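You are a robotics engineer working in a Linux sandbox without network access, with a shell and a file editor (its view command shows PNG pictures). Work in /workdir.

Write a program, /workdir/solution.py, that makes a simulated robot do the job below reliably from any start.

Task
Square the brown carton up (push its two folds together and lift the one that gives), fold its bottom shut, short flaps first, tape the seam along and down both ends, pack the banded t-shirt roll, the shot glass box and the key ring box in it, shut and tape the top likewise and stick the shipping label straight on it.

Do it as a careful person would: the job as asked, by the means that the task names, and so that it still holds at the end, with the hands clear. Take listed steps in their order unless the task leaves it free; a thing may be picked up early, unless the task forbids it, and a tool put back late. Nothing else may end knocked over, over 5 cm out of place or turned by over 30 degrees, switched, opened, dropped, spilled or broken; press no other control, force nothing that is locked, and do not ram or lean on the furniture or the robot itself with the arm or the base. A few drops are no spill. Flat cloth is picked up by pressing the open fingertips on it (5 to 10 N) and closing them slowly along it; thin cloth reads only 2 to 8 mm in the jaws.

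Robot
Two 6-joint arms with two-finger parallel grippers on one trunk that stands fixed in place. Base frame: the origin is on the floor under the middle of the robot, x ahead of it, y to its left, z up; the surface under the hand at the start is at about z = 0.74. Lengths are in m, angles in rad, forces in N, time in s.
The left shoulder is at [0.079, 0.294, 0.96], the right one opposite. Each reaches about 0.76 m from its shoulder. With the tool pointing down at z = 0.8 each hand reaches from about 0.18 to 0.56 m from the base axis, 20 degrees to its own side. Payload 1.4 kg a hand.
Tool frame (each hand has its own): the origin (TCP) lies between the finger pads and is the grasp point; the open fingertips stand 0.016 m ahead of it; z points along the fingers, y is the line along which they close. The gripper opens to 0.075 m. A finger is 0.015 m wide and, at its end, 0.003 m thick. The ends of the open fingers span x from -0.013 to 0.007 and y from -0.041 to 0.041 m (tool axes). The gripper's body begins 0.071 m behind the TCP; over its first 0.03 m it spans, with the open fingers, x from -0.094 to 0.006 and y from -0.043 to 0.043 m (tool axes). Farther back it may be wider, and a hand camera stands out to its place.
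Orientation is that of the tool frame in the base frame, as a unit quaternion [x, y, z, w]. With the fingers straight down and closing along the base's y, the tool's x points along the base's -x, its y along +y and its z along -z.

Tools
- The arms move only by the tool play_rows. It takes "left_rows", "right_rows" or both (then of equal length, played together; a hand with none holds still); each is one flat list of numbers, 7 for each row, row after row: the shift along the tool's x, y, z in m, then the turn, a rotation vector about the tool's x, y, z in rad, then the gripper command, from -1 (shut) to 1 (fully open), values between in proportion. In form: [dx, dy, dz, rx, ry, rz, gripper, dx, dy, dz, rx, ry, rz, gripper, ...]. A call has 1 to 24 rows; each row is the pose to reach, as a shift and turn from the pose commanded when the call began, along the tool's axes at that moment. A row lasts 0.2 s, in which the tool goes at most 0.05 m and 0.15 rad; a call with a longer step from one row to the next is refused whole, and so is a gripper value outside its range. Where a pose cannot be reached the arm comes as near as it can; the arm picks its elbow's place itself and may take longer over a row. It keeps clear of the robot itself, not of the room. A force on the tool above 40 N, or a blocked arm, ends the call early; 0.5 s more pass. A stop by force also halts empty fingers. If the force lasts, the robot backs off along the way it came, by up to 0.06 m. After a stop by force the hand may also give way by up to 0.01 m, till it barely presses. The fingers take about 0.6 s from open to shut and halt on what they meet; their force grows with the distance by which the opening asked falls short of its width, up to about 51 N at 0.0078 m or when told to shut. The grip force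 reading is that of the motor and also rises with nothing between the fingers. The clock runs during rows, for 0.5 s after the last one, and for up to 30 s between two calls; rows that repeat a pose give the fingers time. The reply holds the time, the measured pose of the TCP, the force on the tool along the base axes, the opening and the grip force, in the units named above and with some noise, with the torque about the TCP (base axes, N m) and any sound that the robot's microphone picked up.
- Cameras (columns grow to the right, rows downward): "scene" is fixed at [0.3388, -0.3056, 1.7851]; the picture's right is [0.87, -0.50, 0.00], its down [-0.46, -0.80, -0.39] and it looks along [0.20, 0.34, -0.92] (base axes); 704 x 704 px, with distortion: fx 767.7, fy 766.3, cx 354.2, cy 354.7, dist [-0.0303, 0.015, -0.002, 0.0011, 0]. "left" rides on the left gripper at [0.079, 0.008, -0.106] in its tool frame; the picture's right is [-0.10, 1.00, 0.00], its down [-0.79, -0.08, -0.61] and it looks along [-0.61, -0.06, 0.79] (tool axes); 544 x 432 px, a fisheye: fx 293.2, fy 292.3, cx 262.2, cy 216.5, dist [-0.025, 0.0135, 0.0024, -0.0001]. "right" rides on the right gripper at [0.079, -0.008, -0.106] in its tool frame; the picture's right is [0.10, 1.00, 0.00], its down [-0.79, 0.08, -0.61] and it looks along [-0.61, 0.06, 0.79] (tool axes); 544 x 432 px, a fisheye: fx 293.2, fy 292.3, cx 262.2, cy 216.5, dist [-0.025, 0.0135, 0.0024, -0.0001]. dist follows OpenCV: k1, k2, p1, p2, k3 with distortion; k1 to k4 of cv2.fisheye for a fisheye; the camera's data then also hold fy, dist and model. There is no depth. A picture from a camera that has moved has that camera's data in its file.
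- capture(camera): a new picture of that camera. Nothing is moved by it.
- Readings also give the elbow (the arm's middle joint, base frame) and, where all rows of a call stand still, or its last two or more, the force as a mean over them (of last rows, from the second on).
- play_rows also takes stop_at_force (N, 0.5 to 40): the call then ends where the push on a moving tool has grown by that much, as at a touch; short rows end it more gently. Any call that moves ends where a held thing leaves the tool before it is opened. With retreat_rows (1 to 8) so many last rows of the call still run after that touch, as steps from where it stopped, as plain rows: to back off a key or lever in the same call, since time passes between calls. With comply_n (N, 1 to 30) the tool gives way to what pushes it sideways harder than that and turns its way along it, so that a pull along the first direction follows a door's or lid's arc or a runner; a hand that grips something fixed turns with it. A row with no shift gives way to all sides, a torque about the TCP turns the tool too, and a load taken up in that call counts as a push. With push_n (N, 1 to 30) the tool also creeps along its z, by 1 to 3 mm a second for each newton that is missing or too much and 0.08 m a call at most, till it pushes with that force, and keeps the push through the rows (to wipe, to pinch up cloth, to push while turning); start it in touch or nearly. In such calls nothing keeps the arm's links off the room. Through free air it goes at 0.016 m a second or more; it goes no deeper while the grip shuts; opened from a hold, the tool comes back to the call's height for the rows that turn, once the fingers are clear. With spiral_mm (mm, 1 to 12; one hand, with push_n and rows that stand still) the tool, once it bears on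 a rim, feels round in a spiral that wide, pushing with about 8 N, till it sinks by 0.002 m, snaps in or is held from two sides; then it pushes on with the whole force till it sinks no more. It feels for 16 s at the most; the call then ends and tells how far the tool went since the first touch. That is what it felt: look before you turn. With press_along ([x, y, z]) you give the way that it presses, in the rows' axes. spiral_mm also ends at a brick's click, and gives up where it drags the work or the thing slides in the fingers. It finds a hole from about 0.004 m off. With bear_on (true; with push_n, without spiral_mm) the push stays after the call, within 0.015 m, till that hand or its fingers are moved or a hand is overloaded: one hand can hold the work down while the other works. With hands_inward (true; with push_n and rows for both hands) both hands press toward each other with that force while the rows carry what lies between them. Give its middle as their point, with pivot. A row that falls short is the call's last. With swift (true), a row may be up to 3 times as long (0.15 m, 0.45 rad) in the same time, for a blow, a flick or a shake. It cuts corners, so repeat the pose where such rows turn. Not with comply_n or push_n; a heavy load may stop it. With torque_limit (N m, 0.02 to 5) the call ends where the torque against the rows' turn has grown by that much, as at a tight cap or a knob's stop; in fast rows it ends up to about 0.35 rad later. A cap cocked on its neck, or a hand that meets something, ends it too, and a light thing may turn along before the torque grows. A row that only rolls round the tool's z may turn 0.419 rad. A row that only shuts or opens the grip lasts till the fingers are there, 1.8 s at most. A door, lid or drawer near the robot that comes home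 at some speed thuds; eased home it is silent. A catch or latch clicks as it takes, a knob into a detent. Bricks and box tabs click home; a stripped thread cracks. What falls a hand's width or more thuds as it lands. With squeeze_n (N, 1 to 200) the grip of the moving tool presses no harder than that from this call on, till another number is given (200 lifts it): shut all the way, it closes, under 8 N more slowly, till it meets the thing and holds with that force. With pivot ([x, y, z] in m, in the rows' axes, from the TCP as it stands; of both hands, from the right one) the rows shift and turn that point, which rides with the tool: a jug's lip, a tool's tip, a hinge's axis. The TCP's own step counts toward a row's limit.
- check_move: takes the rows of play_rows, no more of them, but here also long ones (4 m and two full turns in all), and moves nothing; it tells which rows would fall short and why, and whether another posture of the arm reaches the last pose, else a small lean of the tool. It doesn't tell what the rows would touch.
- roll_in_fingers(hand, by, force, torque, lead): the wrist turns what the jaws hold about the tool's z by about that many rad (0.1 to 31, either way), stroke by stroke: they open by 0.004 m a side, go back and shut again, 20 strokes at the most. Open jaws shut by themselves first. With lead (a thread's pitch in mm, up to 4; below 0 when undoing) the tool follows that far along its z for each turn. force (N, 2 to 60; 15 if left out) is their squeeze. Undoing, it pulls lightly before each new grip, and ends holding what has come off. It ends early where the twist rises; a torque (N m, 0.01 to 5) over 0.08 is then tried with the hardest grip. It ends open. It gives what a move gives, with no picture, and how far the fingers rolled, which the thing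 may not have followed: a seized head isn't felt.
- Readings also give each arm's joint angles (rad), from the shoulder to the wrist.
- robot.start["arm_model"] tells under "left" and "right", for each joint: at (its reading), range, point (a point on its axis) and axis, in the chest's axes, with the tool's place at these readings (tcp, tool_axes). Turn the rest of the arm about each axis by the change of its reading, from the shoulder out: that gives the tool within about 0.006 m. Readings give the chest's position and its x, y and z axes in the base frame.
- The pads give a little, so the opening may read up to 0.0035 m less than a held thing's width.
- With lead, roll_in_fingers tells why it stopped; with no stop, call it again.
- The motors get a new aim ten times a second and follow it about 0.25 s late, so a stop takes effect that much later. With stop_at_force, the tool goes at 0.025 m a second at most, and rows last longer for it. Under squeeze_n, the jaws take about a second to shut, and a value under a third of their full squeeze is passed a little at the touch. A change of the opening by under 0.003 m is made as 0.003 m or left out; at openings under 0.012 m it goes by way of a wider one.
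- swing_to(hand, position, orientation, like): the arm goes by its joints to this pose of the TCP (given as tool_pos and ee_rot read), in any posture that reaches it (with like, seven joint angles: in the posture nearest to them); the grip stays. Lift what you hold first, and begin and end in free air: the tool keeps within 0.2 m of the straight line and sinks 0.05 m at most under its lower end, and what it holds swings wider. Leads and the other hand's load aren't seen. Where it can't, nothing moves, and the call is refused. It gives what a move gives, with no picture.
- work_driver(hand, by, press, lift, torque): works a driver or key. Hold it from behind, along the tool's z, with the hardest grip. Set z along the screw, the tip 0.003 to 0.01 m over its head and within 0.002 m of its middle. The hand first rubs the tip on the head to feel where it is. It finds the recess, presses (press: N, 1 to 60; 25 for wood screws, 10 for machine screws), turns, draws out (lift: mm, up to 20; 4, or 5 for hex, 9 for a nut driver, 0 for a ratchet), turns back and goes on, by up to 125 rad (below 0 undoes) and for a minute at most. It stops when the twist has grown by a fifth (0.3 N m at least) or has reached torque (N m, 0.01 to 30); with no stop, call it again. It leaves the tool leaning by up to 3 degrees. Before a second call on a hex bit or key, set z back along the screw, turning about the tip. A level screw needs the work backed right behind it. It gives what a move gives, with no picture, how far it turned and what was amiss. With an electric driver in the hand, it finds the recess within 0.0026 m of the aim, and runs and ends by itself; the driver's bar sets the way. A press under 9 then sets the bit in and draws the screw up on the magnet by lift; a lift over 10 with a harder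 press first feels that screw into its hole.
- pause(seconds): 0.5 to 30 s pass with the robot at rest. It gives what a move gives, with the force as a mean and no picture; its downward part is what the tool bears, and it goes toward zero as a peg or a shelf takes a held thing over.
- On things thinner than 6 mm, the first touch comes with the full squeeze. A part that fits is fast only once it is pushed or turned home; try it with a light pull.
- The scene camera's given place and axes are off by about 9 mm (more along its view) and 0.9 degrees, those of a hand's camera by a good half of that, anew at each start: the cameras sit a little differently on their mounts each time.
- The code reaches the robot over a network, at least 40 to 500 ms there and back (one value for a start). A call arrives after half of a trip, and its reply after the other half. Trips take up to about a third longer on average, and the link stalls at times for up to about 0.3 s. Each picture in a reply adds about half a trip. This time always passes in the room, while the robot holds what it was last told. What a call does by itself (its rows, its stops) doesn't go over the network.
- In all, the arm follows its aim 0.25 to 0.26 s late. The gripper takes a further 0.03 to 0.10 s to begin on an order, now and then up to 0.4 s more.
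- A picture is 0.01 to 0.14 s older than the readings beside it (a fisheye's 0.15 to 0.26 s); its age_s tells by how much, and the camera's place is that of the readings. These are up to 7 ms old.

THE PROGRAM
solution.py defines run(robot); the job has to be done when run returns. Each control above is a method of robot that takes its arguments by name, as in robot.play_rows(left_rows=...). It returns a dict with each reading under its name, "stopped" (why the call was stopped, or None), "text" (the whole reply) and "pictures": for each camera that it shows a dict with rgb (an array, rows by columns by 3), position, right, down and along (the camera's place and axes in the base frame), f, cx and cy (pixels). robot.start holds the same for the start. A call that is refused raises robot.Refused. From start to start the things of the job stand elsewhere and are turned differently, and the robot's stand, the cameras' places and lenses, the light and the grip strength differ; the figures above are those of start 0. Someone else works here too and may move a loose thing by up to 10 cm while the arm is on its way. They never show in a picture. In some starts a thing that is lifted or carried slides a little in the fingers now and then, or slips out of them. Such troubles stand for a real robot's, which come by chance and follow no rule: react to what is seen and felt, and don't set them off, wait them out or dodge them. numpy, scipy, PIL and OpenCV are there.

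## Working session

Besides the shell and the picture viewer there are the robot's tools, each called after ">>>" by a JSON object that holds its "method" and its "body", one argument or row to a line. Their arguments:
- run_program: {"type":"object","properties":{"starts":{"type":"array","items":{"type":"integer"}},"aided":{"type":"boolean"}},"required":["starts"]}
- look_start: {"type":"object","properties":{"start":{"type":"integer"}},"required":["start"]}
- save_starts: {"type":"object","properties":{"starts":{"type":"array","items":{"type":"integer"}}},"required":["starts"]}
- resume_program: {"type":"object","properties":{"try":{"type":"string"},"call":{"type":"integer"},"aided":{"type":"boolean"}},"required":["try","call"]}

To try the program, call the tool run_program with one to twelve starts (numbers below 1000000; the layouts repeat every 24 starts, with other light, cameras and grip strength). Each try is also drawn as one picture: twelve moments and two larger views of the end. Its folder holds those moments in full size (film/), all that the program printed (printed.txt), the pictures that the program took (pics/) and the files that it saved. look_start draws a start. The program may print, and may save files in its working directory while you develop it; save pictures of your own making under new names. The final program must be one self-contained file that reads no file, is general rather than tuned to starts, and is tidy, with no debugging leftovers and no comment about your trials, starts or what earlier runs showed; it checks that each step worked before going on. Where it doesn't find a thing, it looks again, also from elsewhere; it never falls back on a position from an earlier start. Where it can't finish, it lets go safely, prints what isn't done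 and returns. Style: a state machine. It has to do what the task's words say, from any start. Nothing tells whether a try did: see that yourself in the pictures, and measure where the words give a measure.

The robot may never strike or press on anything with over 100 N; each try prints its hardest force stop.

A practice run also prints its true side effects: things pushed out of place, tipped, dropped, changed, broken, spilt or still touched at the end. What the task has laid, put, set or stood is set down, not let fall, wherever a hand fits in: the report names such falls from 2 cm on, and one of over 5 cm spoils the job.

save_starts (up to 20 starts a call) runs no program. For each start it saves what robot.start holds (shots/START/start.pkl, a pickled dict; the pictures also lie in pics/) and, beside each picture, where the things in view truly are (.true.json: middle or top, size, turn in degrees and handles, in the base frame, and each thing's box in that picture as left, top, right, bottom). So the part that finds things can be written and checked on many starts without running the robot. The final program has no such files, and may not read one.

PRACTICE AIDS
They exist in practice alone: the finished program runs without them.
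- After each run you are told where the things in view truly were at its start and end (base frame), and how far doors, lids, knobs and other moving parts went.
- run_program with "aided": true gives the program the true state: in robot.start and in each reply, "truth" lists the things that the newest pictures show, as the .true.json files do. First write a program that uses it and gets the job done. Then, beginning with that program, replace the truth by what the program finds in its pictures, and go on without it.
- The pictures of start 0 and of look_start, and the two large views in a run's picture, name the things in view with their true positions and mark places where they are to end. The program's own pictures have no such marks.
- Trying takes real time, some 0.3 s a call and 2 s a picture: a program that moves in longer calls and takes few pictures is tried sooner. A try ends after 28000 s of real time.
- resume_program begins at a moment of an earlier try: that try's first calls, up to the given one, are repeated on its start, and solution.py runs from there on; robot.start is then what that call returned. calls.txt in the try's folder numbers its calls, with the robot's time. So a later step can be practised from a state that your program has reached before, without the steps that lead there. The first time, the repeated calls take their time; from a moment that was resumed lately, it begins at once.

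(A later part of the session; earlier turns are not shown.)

View /workdir/tmp/a.png

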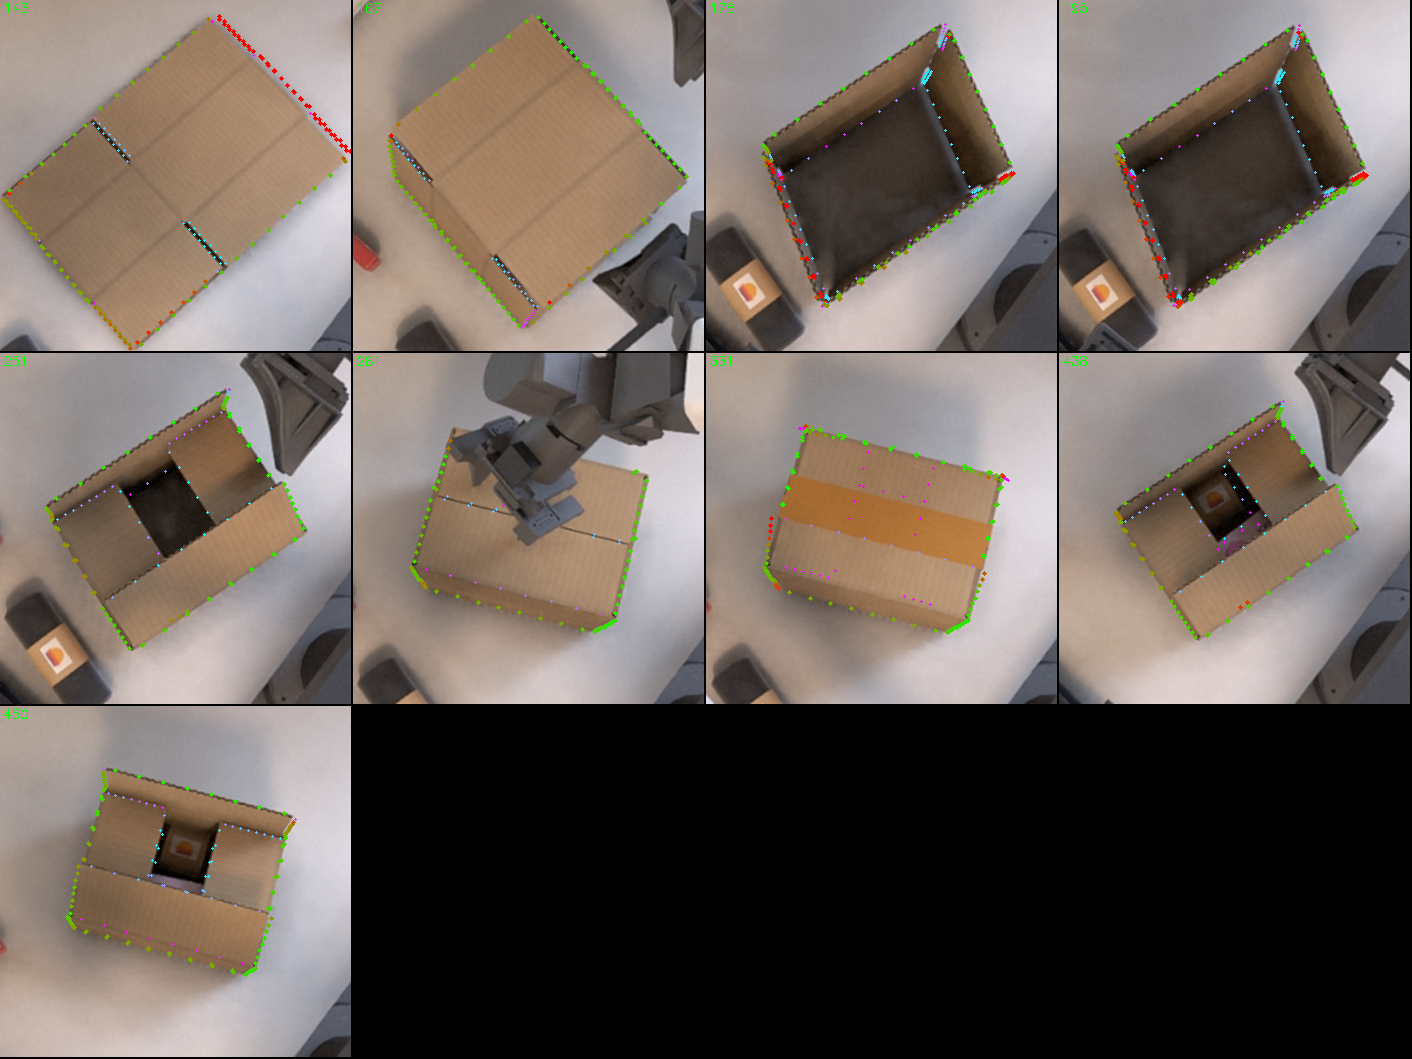

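```bash
cd /workdir && ls -la && wc -l src/* && ls dev x tmp | head -120
```

```text
total 296
drwxr-xr-x  11 agent agent   4096 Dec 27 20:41 .
drwxr-xr-x  22 root  root    4096 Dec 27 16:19 ..
drwxr-xr-x   2 agent agent   4096 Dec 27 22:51 __pycache__
drwxr-xr-x   2 agent agent   4096 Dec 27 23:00 dev
drwxr-xr-x   2 agent agent   4096 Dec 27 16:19 pics
drwxr-xr-x 108 agent agent   4096 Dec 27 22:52 runs
drwxr-xr-x  34 agent agent   4096 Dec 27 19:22 shots
-rw-r--r--   1 agent agent 243546 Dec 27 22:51 solution.py
drwxr-xr-x   2 agent agent   4096 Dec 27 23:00 src
drwxr-xr-x   3 agent agent   4096 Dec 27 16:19 start0
drwxr-xr-x   6 agent agent   4096 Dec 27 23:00 tmp
drwxr-xr-x   2 agent agent   4096 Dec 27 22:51 x
   138 src/1_geometry.py
   360 src/2_arms.py
    91 src/3_things.py
    73 src/4_camera.py
   135 src/5_eyes.py
   126 src/5_eyes_carton.py
   128 src/6_calibration.py
   187 src/7_bench.py
   706 src/8_job.py
  1944 total
dev:
build
cam.py
cmap
crop.py
dbg.py
dry
dryall
dryrun
e1.py
e10.py
e11.py
e12.py
e13.py
e14.py
e15.py
e16.py
e17.py
e18.py
e19.py
e2.py
e20.py
e21.py
e22.py
e23.py
e24.py
e25.py
e26.py
e27.py
e28.py
e29.py
e3.py
e30.py
e31.py
e32.py
e33.py
e34.py
e35.py
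e36.py
e37.py
e38.py
e39.py
e4.py
e40.py
e41.py
e42.py
e43.py
e44.py
e5.py
e6.py
e7.py
e8.py
e9.py
ed.py
flaps.py
gun.py
harness.py
kin.py
last
lib.py
mk.sh
mont.py
off.py
pic
plan.py
rig.py
show
steps.py
tc.py
x_arm.py

tmp:
6_job_old.py
a.png
arm_10.pkl
arm_2.pkl
arm_6.pkl
b.png
c1.py
c2.py
c3.py
cal_10.pkl
cal_2.pkl
cal_6.pkl
cl.py
cl2.py
cl3.py
cl4.py
cs.py
dbg1.py
dry
dry.py
dry_all.txt
fitg.py
fitg2.py
fitg3.py
fitk.py
gp.py
gs.py
gs2.py
gs3.py
gv.py
m.png
m.py
m0.png
m1.png
m2.png
m3.png
map.py
maps.pkl
mont.py
o0.txt
o1
o1.txt
o2
o2.txt
p1.py
p2.py
q1.py
q2.py
```

```bash
cd /workdir && cat src/3_things.py src/4_camera.py
```

```text
# ------------------------------------------------------------------------------------------------------------ things

HALF_LONG, HALF_WIDE, HALF_HIGH, FLAP, BOARD = 0.1067, 0.0767, 0.053, 0.074, 0.0035
SHORT_FLAPS, LONG_FLAPS = (0, 2), (1, 3)
FLAT_SHEAR = 88.0


@dataclass(frozen=True)
class Carton:
    """The carton. Its frame has x along the seam and z out of the end that is being worked on.

    The sides are numbered from +x round by +y. `flaps` and `under` tell how far the flaps at this end and at the other
    are folded in; `shear` is how far the walls are from square."""
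    frame: np.ndarray
    shear: float = 0.0
    flaps: tuple = (0.0, 0.0, 0.0, 0.0)
    under: tuple = (0.0, 0.0, 0.0, 0.0)

    @property
    def standing(self):
        return self.frame[2, 2] > 0.7

    def hinge(self, k):
        """The frame of a flap's crease: x along it, y inward, z up the wall."""
        across = np.array([sin(self.shear), cos(self.shear), 0.0])
        sign = 1 if k < 2 else -1
        if k in LONG_FLAPS:
            return self.frame @ pose(sign * HALF_WIDE * across + 0.051 * UP, axes_zy(UP, -sign * Y))
        return self.frame @ pose(sign * HALF_LONG * X + 0.047 * UP, axes_zx(UP, sign * across))

    def flap(self, k, angle=None):
        return self.hinge(k) @ pose(axes=rot(X, -(self.flaps[k] if angle is None else angle)))

    def folded(self, k, angle):
        return replace(self, flaps=tuple(float(angle) if i == k else a for i, a in enumerate(self.flaps)))

    def at(self, frame):
        return replace(self, frame=frame)

    def reversed(self):
        """The same carton, with the other end as the one that is being worked on."""
        order = (0, 3, 2, 1)
        return Carton(self.frame @ pose(axes=rot(X, 180)), -self.shear, tuple(self.under[k] for k in order),
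                      tuple(self.flaps[k] for k in order))

    def boxes(self, skip=None):
        """Its shape as obstacles, which may leave one flap out."""
        half = np.array([HALF_LONG + HALF_WIDE * abs(sin(self.shear)), HALF_WIDE * cos(self.shear)]) + 0.003
        shapes = [box(self.frame, [*-half, -HALF_HIGH - FLAP * cos(min(self.under))], [*half, HALF_HIGH])]
        for k in range(4):
            n = 0.105 if k in LONG_FLAPS else 0.074
            if k != skip:
                shapes.append(box(self.flap(k), [-n, -0.002, 0], [n, 0.002, FLAP]))
        return shapes


def lying(x, y, yaw, shear):
    """The carton on a long wall, with the end that is being worked on to the left of the seam's direction."""
    axes = rot(UP, yaw) @ np.column_stack([X, -UP, Y])
    return Carton(pose([x, y, TABLE + BOARD / 2 + max(HALF_WIDE * cos(shear), 0.004)], axes), shear)


Good = namedtuple("Good", "size hand grip_height squeeze side lean")
GOODS = {"t-shirt roll": Good((0.15, 0.054, 0.04), "left", 0.026, 15, 0.036, 20),
         "shot glass box": Good((0.088, 0.045, 0.045), "right", 0.032, 15, 0.028, 10),
         "key ring box": Good((0.09, 0.05, 0.026), "right", 0.024, 15, 0.028, 6)}
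CARTON, GUN, LABEL = "carton", "tape gun", "label"

# The gun's frame is in the middle of its handle, with x toward the head and z up while it lies on its side.
GUN_HEIGHT, GUN_WEIGHT, HANDLE_WIDTH, ROLLER_RADIUS = TABLE + 0.029, 3.8, 0.022, 0.0125
ROLLER, GUN_MIDDLE = np.array([0.234, -0.033, 0.0]), np.array([0.115, 0.01, 0.0])
GUN_BALLS = np.array([[-0.045, 0, 0, 0.02], [-0.015, 0, 0, 0.02], [0.015, 0, 0, 0.02], [0.05, 0, 0, 0.02], [0.127, 0.027, 0, 0.058],
                      [0.1, -0.01, -0.018, 0.014], [0.19, -0.015, 0, 0.026], [0.234, -0.033, 0.014, 0.0135],
                      [0.234, -0.033, -0.014, 0.0135]])

# The label's frame is in its middle, with x away from the end that overhangs the feeder.
LABEL_HEIGHT, LABEL_LENGTH, LABEL_WIDTH = TABLE + 0.075, 0.114, 0.076
HEIGHTS = {GUN: GUN_HEIGHT, LABEL: LABEL_HEIGHT}


def thing_boxes(name, T):
    """The shape of a loose thing, or of the label with its feeder, at a pose."""
    if name == GUN:
        return [box(T, [-0.06, -0.012, -0.029], [0.06, 0.012, 0.016]), box(T, [0.06, -0.03, -0.029], [0.185, 0.082, 0.029]),
                box(T, [0.18, -0.047, -0.029], [0.248, 0.02, 0.029])]
    if name == LABEL:
        return [box(T, [-0.033, -0.06, -0.075], [0.085, 0.06, 0]), box(T, [-0.057, -0.038, -0.002], [0, 0.038, 0])]
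    length, width, height = GOODS[name].size
    return [box(T, [-length / 2, -width / 2, 0], [length / 2, width / 2, height])]


# ----------------------------------------------------------------------------------------------------------- cameras

def tones(rgb):
    """Lightness, redness and yellowness, on scales on which the light's strength and colour only add a constant."""
    mix = np.array([[1 / 3, 1 / 3, 1 / 3], [2, -2, 0], [1, 1, -2]], np.float32)
    return np.log(np.asarray(rgb, np.float32) + 10) @ mix.T


class View:
    """A picture with its camera's lens, its pose as given and as corrected, and the balls (centres, radii) in its way."""

    def __init__(self, picture, blockers=None):
        self.rgb = np.ascontiguousarray(picture["rgb"]).astype(np.uint8)
        U, _, Vt = np.linalg.svd(np.column_stack([picture["right"], picture["down"], picture["along"]]).astype(float))
        self.given = self.pose = pose(picture["position"], U @ Vt)
        self.focal = np.array([picture["f"], picture.get("fy", picture["f"])], float)
        self.centre = np.array([picture["cx"], picture["cy"]], float)
        self.lens = np.array([*picture.get("dist", []), 0, 0, 0, 0, 0], float)[:5]
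        self.fisheye = picture.get("model") == "fisheye"
        self.blockers = blockers
        self.tones = cv2.GaussianBlur(tones(self.rgb), (0, 0), 1.0 if self.fisheye else 0.7)

    @property
    def eye(self):
        return self.pose[:3, 3]

    def project(self, points):
        p, k = (np.asarray(points, float) - self.eye) @ self.pose[:3, :3], self.lens
        if self.fisheye:
            r = np.maximum(np.hypot(p[..., 0], p[..., 1]), 1e-9)
            angle = np.minimum(np.arctan2(r, p[..., 2]), 1.6)
            a2 = angle * angle
            bent = p[..., :2] * (angle * (1 + a2 * (k[0] + a2 * (k[1] + a2 * (k[2] + a2 * k[3])))) / r)[..., None]
        else:
            x, y = (np.clip(p[..., i] / np.maximum(p[..., 2], 1e-3), -1.5, 1.5) for i in (0, 1))
            r2 = x * x + y * y
            radial = 1 + r2 * (k[0] + r2 * (k[1] + r2 * k[4]))
            bent = np.stack([x * radial + 2 * k[2] * x * y + k[3] * (r2 + 2 * x * x),
                             y * radial + k[2] * (r2 + 2 * y * y) + 2 * k[3] * x * y], -1)
        return bent * self.focal + self.centre

    def sample(self, image, points):
        """The values of a picture-sized image where the points show."""
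        pixels = self.project(points).astype(np.float32)
        flat = np.resize(pixels.reshape(-1, 2), (-(-pixels.size // 2048), 1024, 2))
        values = cv2.remap(image, flat, None, cv2.INTER_LINEAR, borderMode=cv2.BORDER_REPLICATE)
        return values.reshape(-1, *image.shape[2:])[:pixels.size // 2].reshape(pixels.shape[:-1] + image.shape[2:])

    def outside(self, points, border=3):
        pixels = self.project(points)
        return ((pixels < border) | (pixels > np.array(self.rgb.shape[1::-1]) - 1 - border)).any(-1)

    def hidden(self, points, balls):
        """Which points lie behind one of the balls."""
        rays = np.asarray(points) - self.eye
        lengths = np.linalg.norm(rays, axis=-1, keepdims=True)
        centres = balls[0] - self.eye
        along = np.clip(rays @ centres.T / lengths, 0, lengths)
        return ((centres ** 2).sum(-1) - 2 * along * (rays @ centres.T) / lengths + along ** 2 < balls[1] ** 2).any(-1)

    def shows(self, points):
        return ~self.outside(points) & ~self.hidden(points, self.blockers)

    def behind(self, points, shape, margin=0.0):
        """Which points lie in or behind a box."""
        T, half = shape
        start = apply(inv(T), self.eye)
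        step = apply(inv(T), points) - start + 1e-12
        a, b = (-half - margin - start) / step, (half + margin - start) / step
        enter, leave = np.minimum(a, b).max(-1), np.maximum(a, b).min(-1)
        return (enter < leave) & (enter < 1) & (leave > 0)
```

```bash
cd /workdir && cat src/1_geometry.py src/5_eyes.py src/5_eyes_carton.py
```

```text
"""Squares up a flat carton, tapes its bottom, packs three goods, tapes its top and sticks the label on.

The file reads from the bottom up: `Job` is the state machine, `Eyes` finds things in pictures, `Rig` moves the
arms, and the rest is geometry. Lengths are in m and forces in N; angles are in degrees except for joints.
"""
import itertools
import re
from collections import Counter, namedtuple
from contextlib import suppress
from dataclasses import dataclass, replace

import cv2
import numpy as np
from scipy.optimize import least_squares
from scipy.spatial.transform import Rotation


class Trouble(Exception):
    """A step did not go as it should."""


# ---------------------------------------------------------------------------------------------------------- geometry

TABLE = 0.74
X, Y, UP = np.eye(3)
ORIGIN = np.zeros(3)


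def sin(degrees):
    return np.sin(np.radians(degrees))


def cos(degrees):
    return np.cos(np.radians(degrees))


def unit(v):
    v = np.asarray(v, float)
    return v / np.linalg.norm(v, axis=-1, keepdims=True)


def heading(degrees):
    return np.array([cos(degrees), sin(degrees), 0.0])


def rot(axis, degrees):
    return Rotation.from_rotvec(unit(axis) * np.radians(degrees)).as_matrix()


def axes_zx(z, x):
    """The rotation whose z is the first direction and whose x lies as near as can be to the second."""
    z = unit(z)
    x = unit(x - np.dot(x, z) * z)
    return np.column_stack([x, np.cross(z, x), z])


def axes_zy(z, y):
    z = unit(z)
    y = unit(y - np.dot(y, z) * z)
    return np.column_stack([np.cross(y, z), y, z])


def pose(place=ORIGIN, axes=np.eye(3)):
    T = np.eye(4)
    T[:3, :3], T[:3, 3] = axes, place
    return T


def level(x, y, z, yaw):
    return pose([x, y, z], rot(UP, yaw))


def yaw_of(T):
    return float(np.degrees(np.arctan2(T[1, 0], T[0, 0])))


def wrapped(degrees, period=360):
    return (degrees + period / 2) % period - period / 2


def moved(T, shift):
    return pose(T[:3, 3] + shift, T[:3, :3])


def raised(T, height):
    return moved(T, height * UP)


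def backed(T, distance):
    """A tool pose drawn back along its fingers."""
    return moved(T, -distance * T[:3, 2])


def inv(T):
    return pose(-T[:3, :3].T @ T[:3, 3], T[:3, :3].T)


def apply(T, points):
    return np.asarray(points, float) @ T[:3, :3].T + T[:3, 3]


def apart(A, B):
    """The distance and the angle between two poses."""
    return np.linalg.norm(B[:3, 3] - A[:3, 3]), np.degrees(Rotation.from_matrix(A[:3, :3].T @ B[:3, :3]).magnitude())


def near(A, B, distance, angle):
    d, a = apart(A, B)
    return d <= distance and a <= angle


def blend(A, B, t):
    turn = Rotation.from_matrix(A[:3, :3].T @ B[:3, :3]).as_rotvec()
    return pose(A[:3, 3] + t * (B[:3, 3] - A[:3, 3]), A[:3, :3] @ Rotation.from_rotvec(t * turn).as_matrix())


def grid(*ranges):
    """All combinations of the given values, one to a row."""
    return np.stack(np.meshgrid(*ranges, indexing="ij"), -1).reshape(-1, len(ranges)).astype(float)


def box(T, low, high):
    """A box that spans low to high in the frame T, as its middle's pose and its half sizes."""
    low, high = np.asarray(low, float), np.asarray(high, float)
    return T @ pose((low + high) / 2), np.abs(high - low) / 2


def box_distance(points, shape):
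    T, half = shape
    d = np.abs((points - T[:3, 3]) @ T[:3, :3]) - half
    return np.linalg.norm(np.maximum(d, 0), axis=-1) + np.minimum(d.max(-1), 0)


def box_points(shape, count=2):
    T, half = shape
    return apply(T, half * grid(*[np.linspace(-1, 1, count)] * 3))


# ------------------------------------------------------------------------------------------------------------ seeing

def polish(score, start, steps, halvings=4):
    """Climbs from a start to the nearest peak of a score that takes many rows of parameters at once."""
    best, steps = np.array(start, float), np.array(steps, float)
    stencil = grid(*[(0, -1, 1)] * len(best))
    for _ in range(60):
        tries = best + stencil * steps
        scores = score(tries)
        k = int(np.argmax(scores))
        best = tries[k]
        if k == 0:
            steps, halvings = steps / 2, halvings - 1
            if halvings < 0:
                break
    return best, float(scores[k])


def placed(points, spots):
    """Points of a thing's own frame for each row (x, y, yaw) of spots."""
    x, y, yaw = (spots[:, i, None] for i in range(3))
    a, b, z = points.T
    return np.stack([x + a * cos(yaw) - b * sin(yaw), y + a * sin(yaw) + b * cos(yaw), z + 0 * x], -1)


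class Look:
    """How a thing looks from above: points of its top, in its own frame but at their true heights, and their tones."""

    def __init__(self, points, colours, cell=0.004):
        self.points, self.tones, self.cell = points, colours, cell

    @classmethod
    def painted(cls, spacing, *patches):
        """Patches painted one over the other, each (colour, height, x0, x1, y0, y1) or (colour, height, x, y, radius),
        in mm. A colour of None leaves the patch out."""
        points = grid(*[np.arange(-260 + spacing / 2, 260, spacing)] * 2, [0])
        colours, (x, y, _) = np.full((len(points), 3), np.nan), points.T
        for colour, height, *shape in patches:
            if len(shape) == 3:
                inside = np.hypot(x - shape[0], y - shape[1]) <= shape[2]
            else:
                inside = (shape[0] <= x) & (x <= shape[1]) & (shape[2] <= y) & (y <= shape[3])
            colours[inside], points[inside, 2] = colour or np.nan, height
        used = ~np.isnan(colours[:, 0])
        return cls(points[used] / 1000 + TABLE * UP, tones(colours[used]), max(0.004, 0.002 * spacing))

    def likeness(self, view, points, shown=slice(None)):
        """How well the picture matches at each set of places for the points: 1 if fully, 0 if not at all."""
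        seen, wanted = view.sample(view.tones, points[..., shown, :]), self.tones[shown]
        seen, wanted = seen - seen.mean(-2, keepdims=True), wanted - wanted.mean(0)
        return 2 * (seen * wanted).sum((-1, -2)) / ((seen ** 2).sum((-1, -2)) + (wanted ** 2).sum())

    def candidates(self, view, low, high, count=5):
        """The spots between two corners where the thing is most likely to lie."""
        n = int(np.linalg.norm(self.points[:, :2], axis=1).max() / self.cell) + 1
        xs, ys = (np.arange(a - n * self.cell, b + n * self.cell, self.cell / 2) for a, b in zip(low, high))
        plan = view.sample(view.tones, grid(xs, ys, [np.median(self.points[:, 2])])).reshape(len(xs), len(ys), 3)
        plan = cv2.resize(plan, None, fx=0.5, fy=0.5, interpolation=cv2.INTER_AREA)
        yaws, scores = np.arange(0, 360, 10), []
        for yaw in yaws:
            cells = tuple(np.round(placed(self.points, np.array([[0, 0, yaw]]))[0, :, :2] / self.cell).astype(int).T + n)
            mask, pattern = np.zeros((2 * n + 1,) * 2, np.float32), np.zeros((2 * n + 1,) * 2 + (3,), np.float32)
            np.add.at(mask, cells, 1 / len(self.points))
            np.add.at(pattern, cells, (self.tones - self.tones.mean(0)) / len(self.points))
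            means = [cv2.matchTemplate(image, mask, cv2.TM_CCORR) for image in (*cv2.split(plan), (plan ** 2).sum(-1))]
            spread = means[3] - sum(mean ** 2 for mean in means[:3])
            scores.append(2 * cv2.matchTemplate(plan, pattern, cv2.TM_CCORR) / (spread + self.tones.var(0).sum()))
        scores, spots = np.array(scores), []
        for _ in range(count):
            k, i, j = np.unravel_index(np.argmax(scores), scores.shape)
            spots.append((low[0] + i * self.cell, low[1] + j * self.cell, yaws[k]))
            scores[np.abs(wrapped(yaws - yaws[k])) < 60, max(i - 5, 0):i + 6, max(j - 5, 0):j + 6] = -1
        return np.array(spots)

    def fit(self, view, spot, least_shown):
        """The spot (x, y, yaw) nearby that matches best, and its likeness, if enough of the thing is in sight."""
        shown = view.shows(placed(self.points, np.array([spot]))[0])
        if shown.mean() < least_shown:
            return None, -1.0
        return polish(lambda spots: self.likeness(view, placed(self.points, spots), shown), spot, (0.003, 0.003, 4))

    def find(self, view, low=(0.18, -0.55), high=(0.78, 0.62)):
        return max((self.fit(view, spot, 0.88) for spot in self.candidates(view, low, high)), key=lambda match: match[1])


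GREY, WHITE, DARK, RED, AMBER, BROWN = (140, 140, 140), (190, 190, 190), (42, 43, 47), (160, 52, 48), (150, 95, 42), (150, 116, 80)
LOOKS = {
    "t-shirt roll": Look.painted(2.5, (GREY, 20, -88, 88, -39, 39), (None, 0, -81, 81, -32, 32), (DARK, 36, -73, 73, -22, 22),
                         ((190, 150, 105), 38, -25, 25, -22, 22), ((215, 210, 210), 40, -16, 16, -11, 11), ((220, 125, 70), 40, 0, 0, 9)),
    "shot glass box": Look.painted(1.5, (WHITE, 45, -43, 43, -21, 21), ((145, 175, 187), 45, -37, -1, 5, 14), ((115, 155, 180), 45, -37, -1, -5, 5),
                           ((110, 125, 165), 45, -37, -1, -15, -5), ((130, 130, 133), 45, 9, 37, 1, 9), ((130, 130, 133), 45, 7, 39, -9, -1)),
    "key ring box": Look.painted(1.5, ((200, 165, 190), 26, -44, 44, -24, 24), ((195, 90, 145), 26, -17, 0, 16), ((205, 175, 75), 26, -17, 0, 6),
                         ((135, 112, 132), 26, 15, 38, 1, 11), ((135, 112, 132), 26, 13, 40, -11, -1)),
    GUN: Look.painted(3, (GREY, 25, -75, 55, -33, 33), (None, 0, -68, 60, -22, 22), (RED, 44, -58, 58, -10, 10), (AMBER, 53, 127, 27, 52),
              (RED, 55, 127, 27, 37), (DARK, 56, 234, -33, 10)),
    LABEL: Look.painted(2, (DARK, 75, -30, 80, -56, 56), (WHITE, 75, -57, 57, -38, 38), ((115, 115, 115), 75, -45, -21, -26, 26),
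                ((155, 155, 155), 75, 10, 50, -15, 33))}
FLAT_LOOK = Look.painted(4, (GREY, 5, -205, 205, -147, 147), (BROWN, 8, -182, 182, -125, 125), ((70, 55, 40), 10, 28, 32, -122, -52),
                 ((70, 55, 40), 10, 28, 32, 52, 122))


def find_thing(view, name, was=None):
    """The pose of a loose thing, within a hand's length of where it was if that is given."""
    spot, likeness = LOOKS[name].find(view, *([] if was is None else [was[:2, 3] - 0.15, was[:2, 3] + 0.15]))
    return level(spot[0], spot[1], HEIGHTS.get(name, TABLE), spot[2]) if likeness > 0.74 else None


def still_there(view, name, place):
    """Whether the part of a thing that is in sight shows at the given place."""
    spot, likeness = LOOKS[name].fit(view, (*place[:2, 3], yaw_of(place)), 0.4)
    return likeness > 0.62 and near(level(spot[0], spot[1], place[2, 3], spot[2]), place, 0.008, 6)


def find_flat(view):
    spot, likeness = FLAT_LOOK.find(view, (0.25, -0.2), (0.68, 0.3))
    return lying(*spot, FLAT_SHEAR) if likeness > 0.5 else None


def clutter_map(views, boxes):
    """For each cell of the table, the distance to the nearest cell that no view shows bare or under one of the boxes."""
    cells = grid(*[corner + MAP_CELL * np.arange(n) for corner, n in zip(MAP_CORNER, MAP_SHAPE)], [TABLE])
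    bare, known = np.zeros(len(cells), bool), np.zeros(len(cells), bool)
    for view in views:
        light = cv2.GaussianBlur(np.log(view.rgb.astype(np.float32).mean(-1) + 8), (0, 0), 1.0)
        slope = np.hypot(cv2.Sobel(light, -1, 1, 0), cv2.Sobel(light, -1, 0, 1)) / 8
        shown, brightness = view.shows(cells), view.sample(light, cells)
        smooth = shown & (view.sample(cv2.dilate(slope, np.ones((3, 3))), cells) < 0.09)
        bare |= smooth & (brightness > np.percentile(brightness[smooth], 70) - 0.85)
        known |= np.any([view.behind(cells, shape, 0.014) for shape in boxes], 0) & ~view.outside(cells)
    free = (bare | known | (cells[:, 0] < TABLE_EDGE + 0.02)).reshape(MAP_SHAPE).astype(np.uint8)
    _, islands, sizes, _ = cv2.connectedComponentsWithStats(1 - free)
    free[sizes[islands, cv2.CC_STAT_AREA] < 12] = 1
    return cv2.distanceTransform(free, cv2.DIST_L2, 5) * MAP_CELL


# ------------------------------------------------------------------------------------------------- seeing the carton

def boards(carton):
    """The four flaps at the worked end, the four at the other and the four walls, each as a corner and two sides."""
    ends, found = (carton, carton.reversed()), []
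    for end, k in itertools.product(ends, range(4)):
        found.append((end.flap(k), 0.105 if k in LONG_FLAPS else 0.073, FLAP))
    for k in range(4):
        found.append((carton.hinge(k), *((HALF_LONG, -0.102) if k in LONG_FLAPS else (HALF_WIDE, -0.094))))
    return np.array([(T[:3, 3] - half * T[:3, 0], 2 * half * T[:3, 0], height * T[:3, 2]) for T, half, height in found])


def edge_points(shapes):
    """Points along the boards' edges and the steps between them, by board, edge (crease, free edge, both sides) and point."""
    corner, u, v = np.moveaxis(shapes, 1, 0)
    starts, sides = np.stack([corner, corner + v, corner, corner + u], 1), np.stack([u, u, v, v], 1)
    points = starts[:, :, None] + sides[:, :, None] * ((np.arange(8) + 0.5) / 8)[:, None]
    return points, np.broadcast_to(sides[:, :, None] / 8, points.shape)


def first_hit(eye, points, shapes):
    """Where the rays to the points first meet one of the boards, as a share of their length."""
    corner, u, v = np.moveaxis(shapes, 1, 0)
    local = np.linalg.inv(np.stack([u, v, np.cross(u, v)], -1))
    start, rays = np.einsum("bij,bj->bi", local, eye - corner), np.einsum("bij,nj->nbi", local, points - eye)
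    share = -start[:, 2] / (rays[..., 2] + 1e-12)
    inside = (np.abs(start[:, :2] + share[..., None] * rays[..., :2] - 0.5) < 0.51).all(-1)
    return np.where(inside & (share > 0), share, np.inf).min(1)


class Sketch:
    """The edges that a carton would show in a view, and how the picture changes across each of them."""

    OFFSETS = np.linspace(-0.016, 0.016, 33)

    def __init__(self, view, carton):
        self.view, self.carton, shapes = view, carton, boards(carton)
        points, steps = edge_points(shapes)
        marked = np.zeros(points.shape[:3], bool)
        marked[:8, 1:], marked[:4, 0] = True, np.array(carton.flaps)[:, None] > 35
        normals = np.repeat(unit(np.cross(shapes[:, 1], shapes[:, 2])), 32, 0)
        points, steps = points.reshape(-1, 3), steps.reshape(-1, 3)
        if carton.standing:
            shapes = np.vstack([shapes, [(shapes[6, 0] * [1, 1, 0] + TABLE * UP, shapes[6, 1], shapes[4, 0] + shapes[4, 1] - shapes[6, 0])]])
        across = np.cross(steps, unit(points - view.eye)) + 1e-9
        free = [np.isinf(first_hit(view.eye, points + side * 0.005 * unit(across), shapes)) for side in (1, -1)]
        in_front = (1 - first_hit(view.eye, points, shapes)) * np.linalg.norm(points - view.eye, axis=1) < 0.003
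        self.used = used = np.flatnonzero(in_front & (marked.ravel() | free[0] | free[1]) & view.shows(points))
        self.rim, self.lengths = (free[0] != free[1])[used], np.linalg.norm(across[used], axis=1)
        self.across, self.steps = unit(across[used]) * np.where(free[0][used], 1, -1)[:, None], steps[used]
        self.points = points[used] + self.across * (self.rim * BOARD / 2 * np.abs((self.across * normals[used]).sum(1)))[:, None]

    def strengths(self, offsets):
        """For each point and offset across its edge, how clear an edge shows there, from 0 to 1."""
        points = self.points[:, None, None] + np.r_[offsets[0] - 0.001, offsets, offsets[-1] + 0.001][:, None] * self.across[:, None, None]
        light, red, yellow = np.moveaxis(self.view.sample(self.view.tones, points + np.linspace(-0.4, 0.4, 4)[:, None, None] * self.steps[:, None, None]).mean(1), -1, 0)
        fall, change = (yellow + red / 2)[:, :-2] - (yellow + red / 2)[:, 2:], np.abs(light[:, :-2] - light[:, 2:])
        strength = np.where(self.rim[:, None], np.maximum(fall, 0) / 0.2, cv2.blur(change, (3, 1)) / 0.15)
        return strength ** 2 / (1 + strength ** 2)

    def support(self):
        """The length of the edges that the picture bears out, less a cost for all of them, and their share of the whole."""
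        if self.lengths.sum() < 0.3:
            return -1.0, 0.0
        borne = self.strengths(self.OFFSETS[15:18]).max(1) @ self.lengths
        return borne - 0.4 * self.lengths.sum(), borne / self.lengths.sum()

    def placed_best(self, reach, turn):
        """The carton shifted and turned, within the limits, to where its outline best parts brown from grey."""
        F, rim = self.carton.frame, np.flatnonzero(self.rim)[::2]
        shifts = np.arange(-reach, reach + 0.001, 0.01)
        spots, brown = grid(F[0, 3] + shifts, F[1, 3] + shifts, np.arange(-turn, turn + 1, 6)), self.view.tones @ np.float32([0, 0.5, 1])
        inner, outer = (self.view.sample(brown, placed(self.points[rim] + side * self.across[rim] - F[:3, 3] * [1, 1, 0], spots)) for side in (-0.008, 0.008))
        x, y, yaw = spots[np.argmax(np.clip(inner - outer, -0.2, 0.6) @ self.lengths[rim])]
        return self.carton.at(pose([x, y, F[2, 3]], rot(UP, yaw) @ F[:3, :3]))

    def fitted(self, blur):
        """The carton changed a little, so that its edges fall on those in the picture that are within about `blur`."""
        carton, F = self.carton, self.carton.frame
        spread = np.array([0.02, 0.02, 10, 10, *[10 if carton.standing else 0.5] * 4])

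        def changed(dx, dy, turn, shear, *flaps):
            spot = F[0, 3] + dx, F[1, 3] + dy, yaw_of(F) + turn
            frame = level(*spot[:2], F[2, 3], spot[2]) if carton.standing else lying(*spot, carton.shear + shear).frame
            return Carton(frame, min(carton.shear + shear, FLAT_SHEAR + 1), tuple(np.clip(np.add(carton.flaps, flaps), -30, 91).tolist()), carton.under)

        shapes = [edge_points(boards(changed(*change)))[0].reshape(-1, 3)[self.used] for change in np.vstack([np.zeros(8), -0.02 * np.diag(spread)])]
        slopes = np.column_stack([((shapes[0] - shape) * self.across).sum(1) / 0.02 for shape in shapes[1:]])
        strengths, change = self.strengths(self.OFFSETS) ** 2, np.zeros(8)
        for width in np.geomspace(blur, 0.0012, 12):
            pull = strengths * np.exp(-0.5 * ((self.OFFSETS - (slopes @ change)[:, None]) / width) ** 2)
            weights = self.lengths * pull.sum(1) / (pull.sum(1) + 0.4) / 0.02 / width ** 2
            targets = pull @ self.OFFSETS / (pull.sum(1) + 1e-9)
            change = np.linalg.solve(slopes.T * weights @ slopes + 3 * np.eye(8), slopes.T @ (weights * targets))
        return changed(*change * spread)


def match_carton(view, guess, reach, turn):
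    """Fits a carton to a view. Returns how well it matches, the share of its edges that show, and the carton."""
    sketch = Sketch(view, guess)
    if sketch.lengths[sketch.rim].sum() < 0.25:
        return -1.0, 0.0, guess
    carton = Sketch(view, sketch.placed_best(reach, turn)).fitted(0.007)
    for blur in (0.004, 0.002):
        for k in range(4 * carton.standing):
            angles = [carton.flaps[k], *range(-10, 91, 5)]
            scores = [Sketch(view, carton.folded(k, a)).support()[0] - 0.0008 * abs(a - guess.flaps[k]) for a in angles]
            carton = carton.folded(k, angles[np.argmax(scores)])
        carton = Sketch(view, carton).fitted(blur)
    return *Sketch(view, carton).support(), carton


def find_carton(view, guess):
    """The carton: about as it is guessed to be, else farther off, else in any other way that it may have come to rest."""
    x, y, yaw = *guess.frame[:2, 3], yaw_of(guess.frame)
    standing = [c.at(level(x, y, TABLE + (HALF_HIGH if min(c.under) > 75 else 0.125), yaw)) for c in (guess, guess.reversed())
                if min(c.under) > 75 or max(c.under) < 20]
    on_side = [lying(x, y, yaw, shear) for shear in (FLAT_SHEAR, 76, 62, 47, 32, 17, 2, -13) if max(guess.flaps + guess.under) < 20]
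    likely = [guess] if guess.standing else on_side
    for shapes, reach, turn in ((likely, 0.04, 18), (likely, 0.15, 42), (standing + on_side, 0.15, 90)):
        _, share, carton = max((match_carton(view, shape, reach, turn) for shape in shapes), key=lambda match: match[0])
        if share > 0.62:
            return carton
    return None
```

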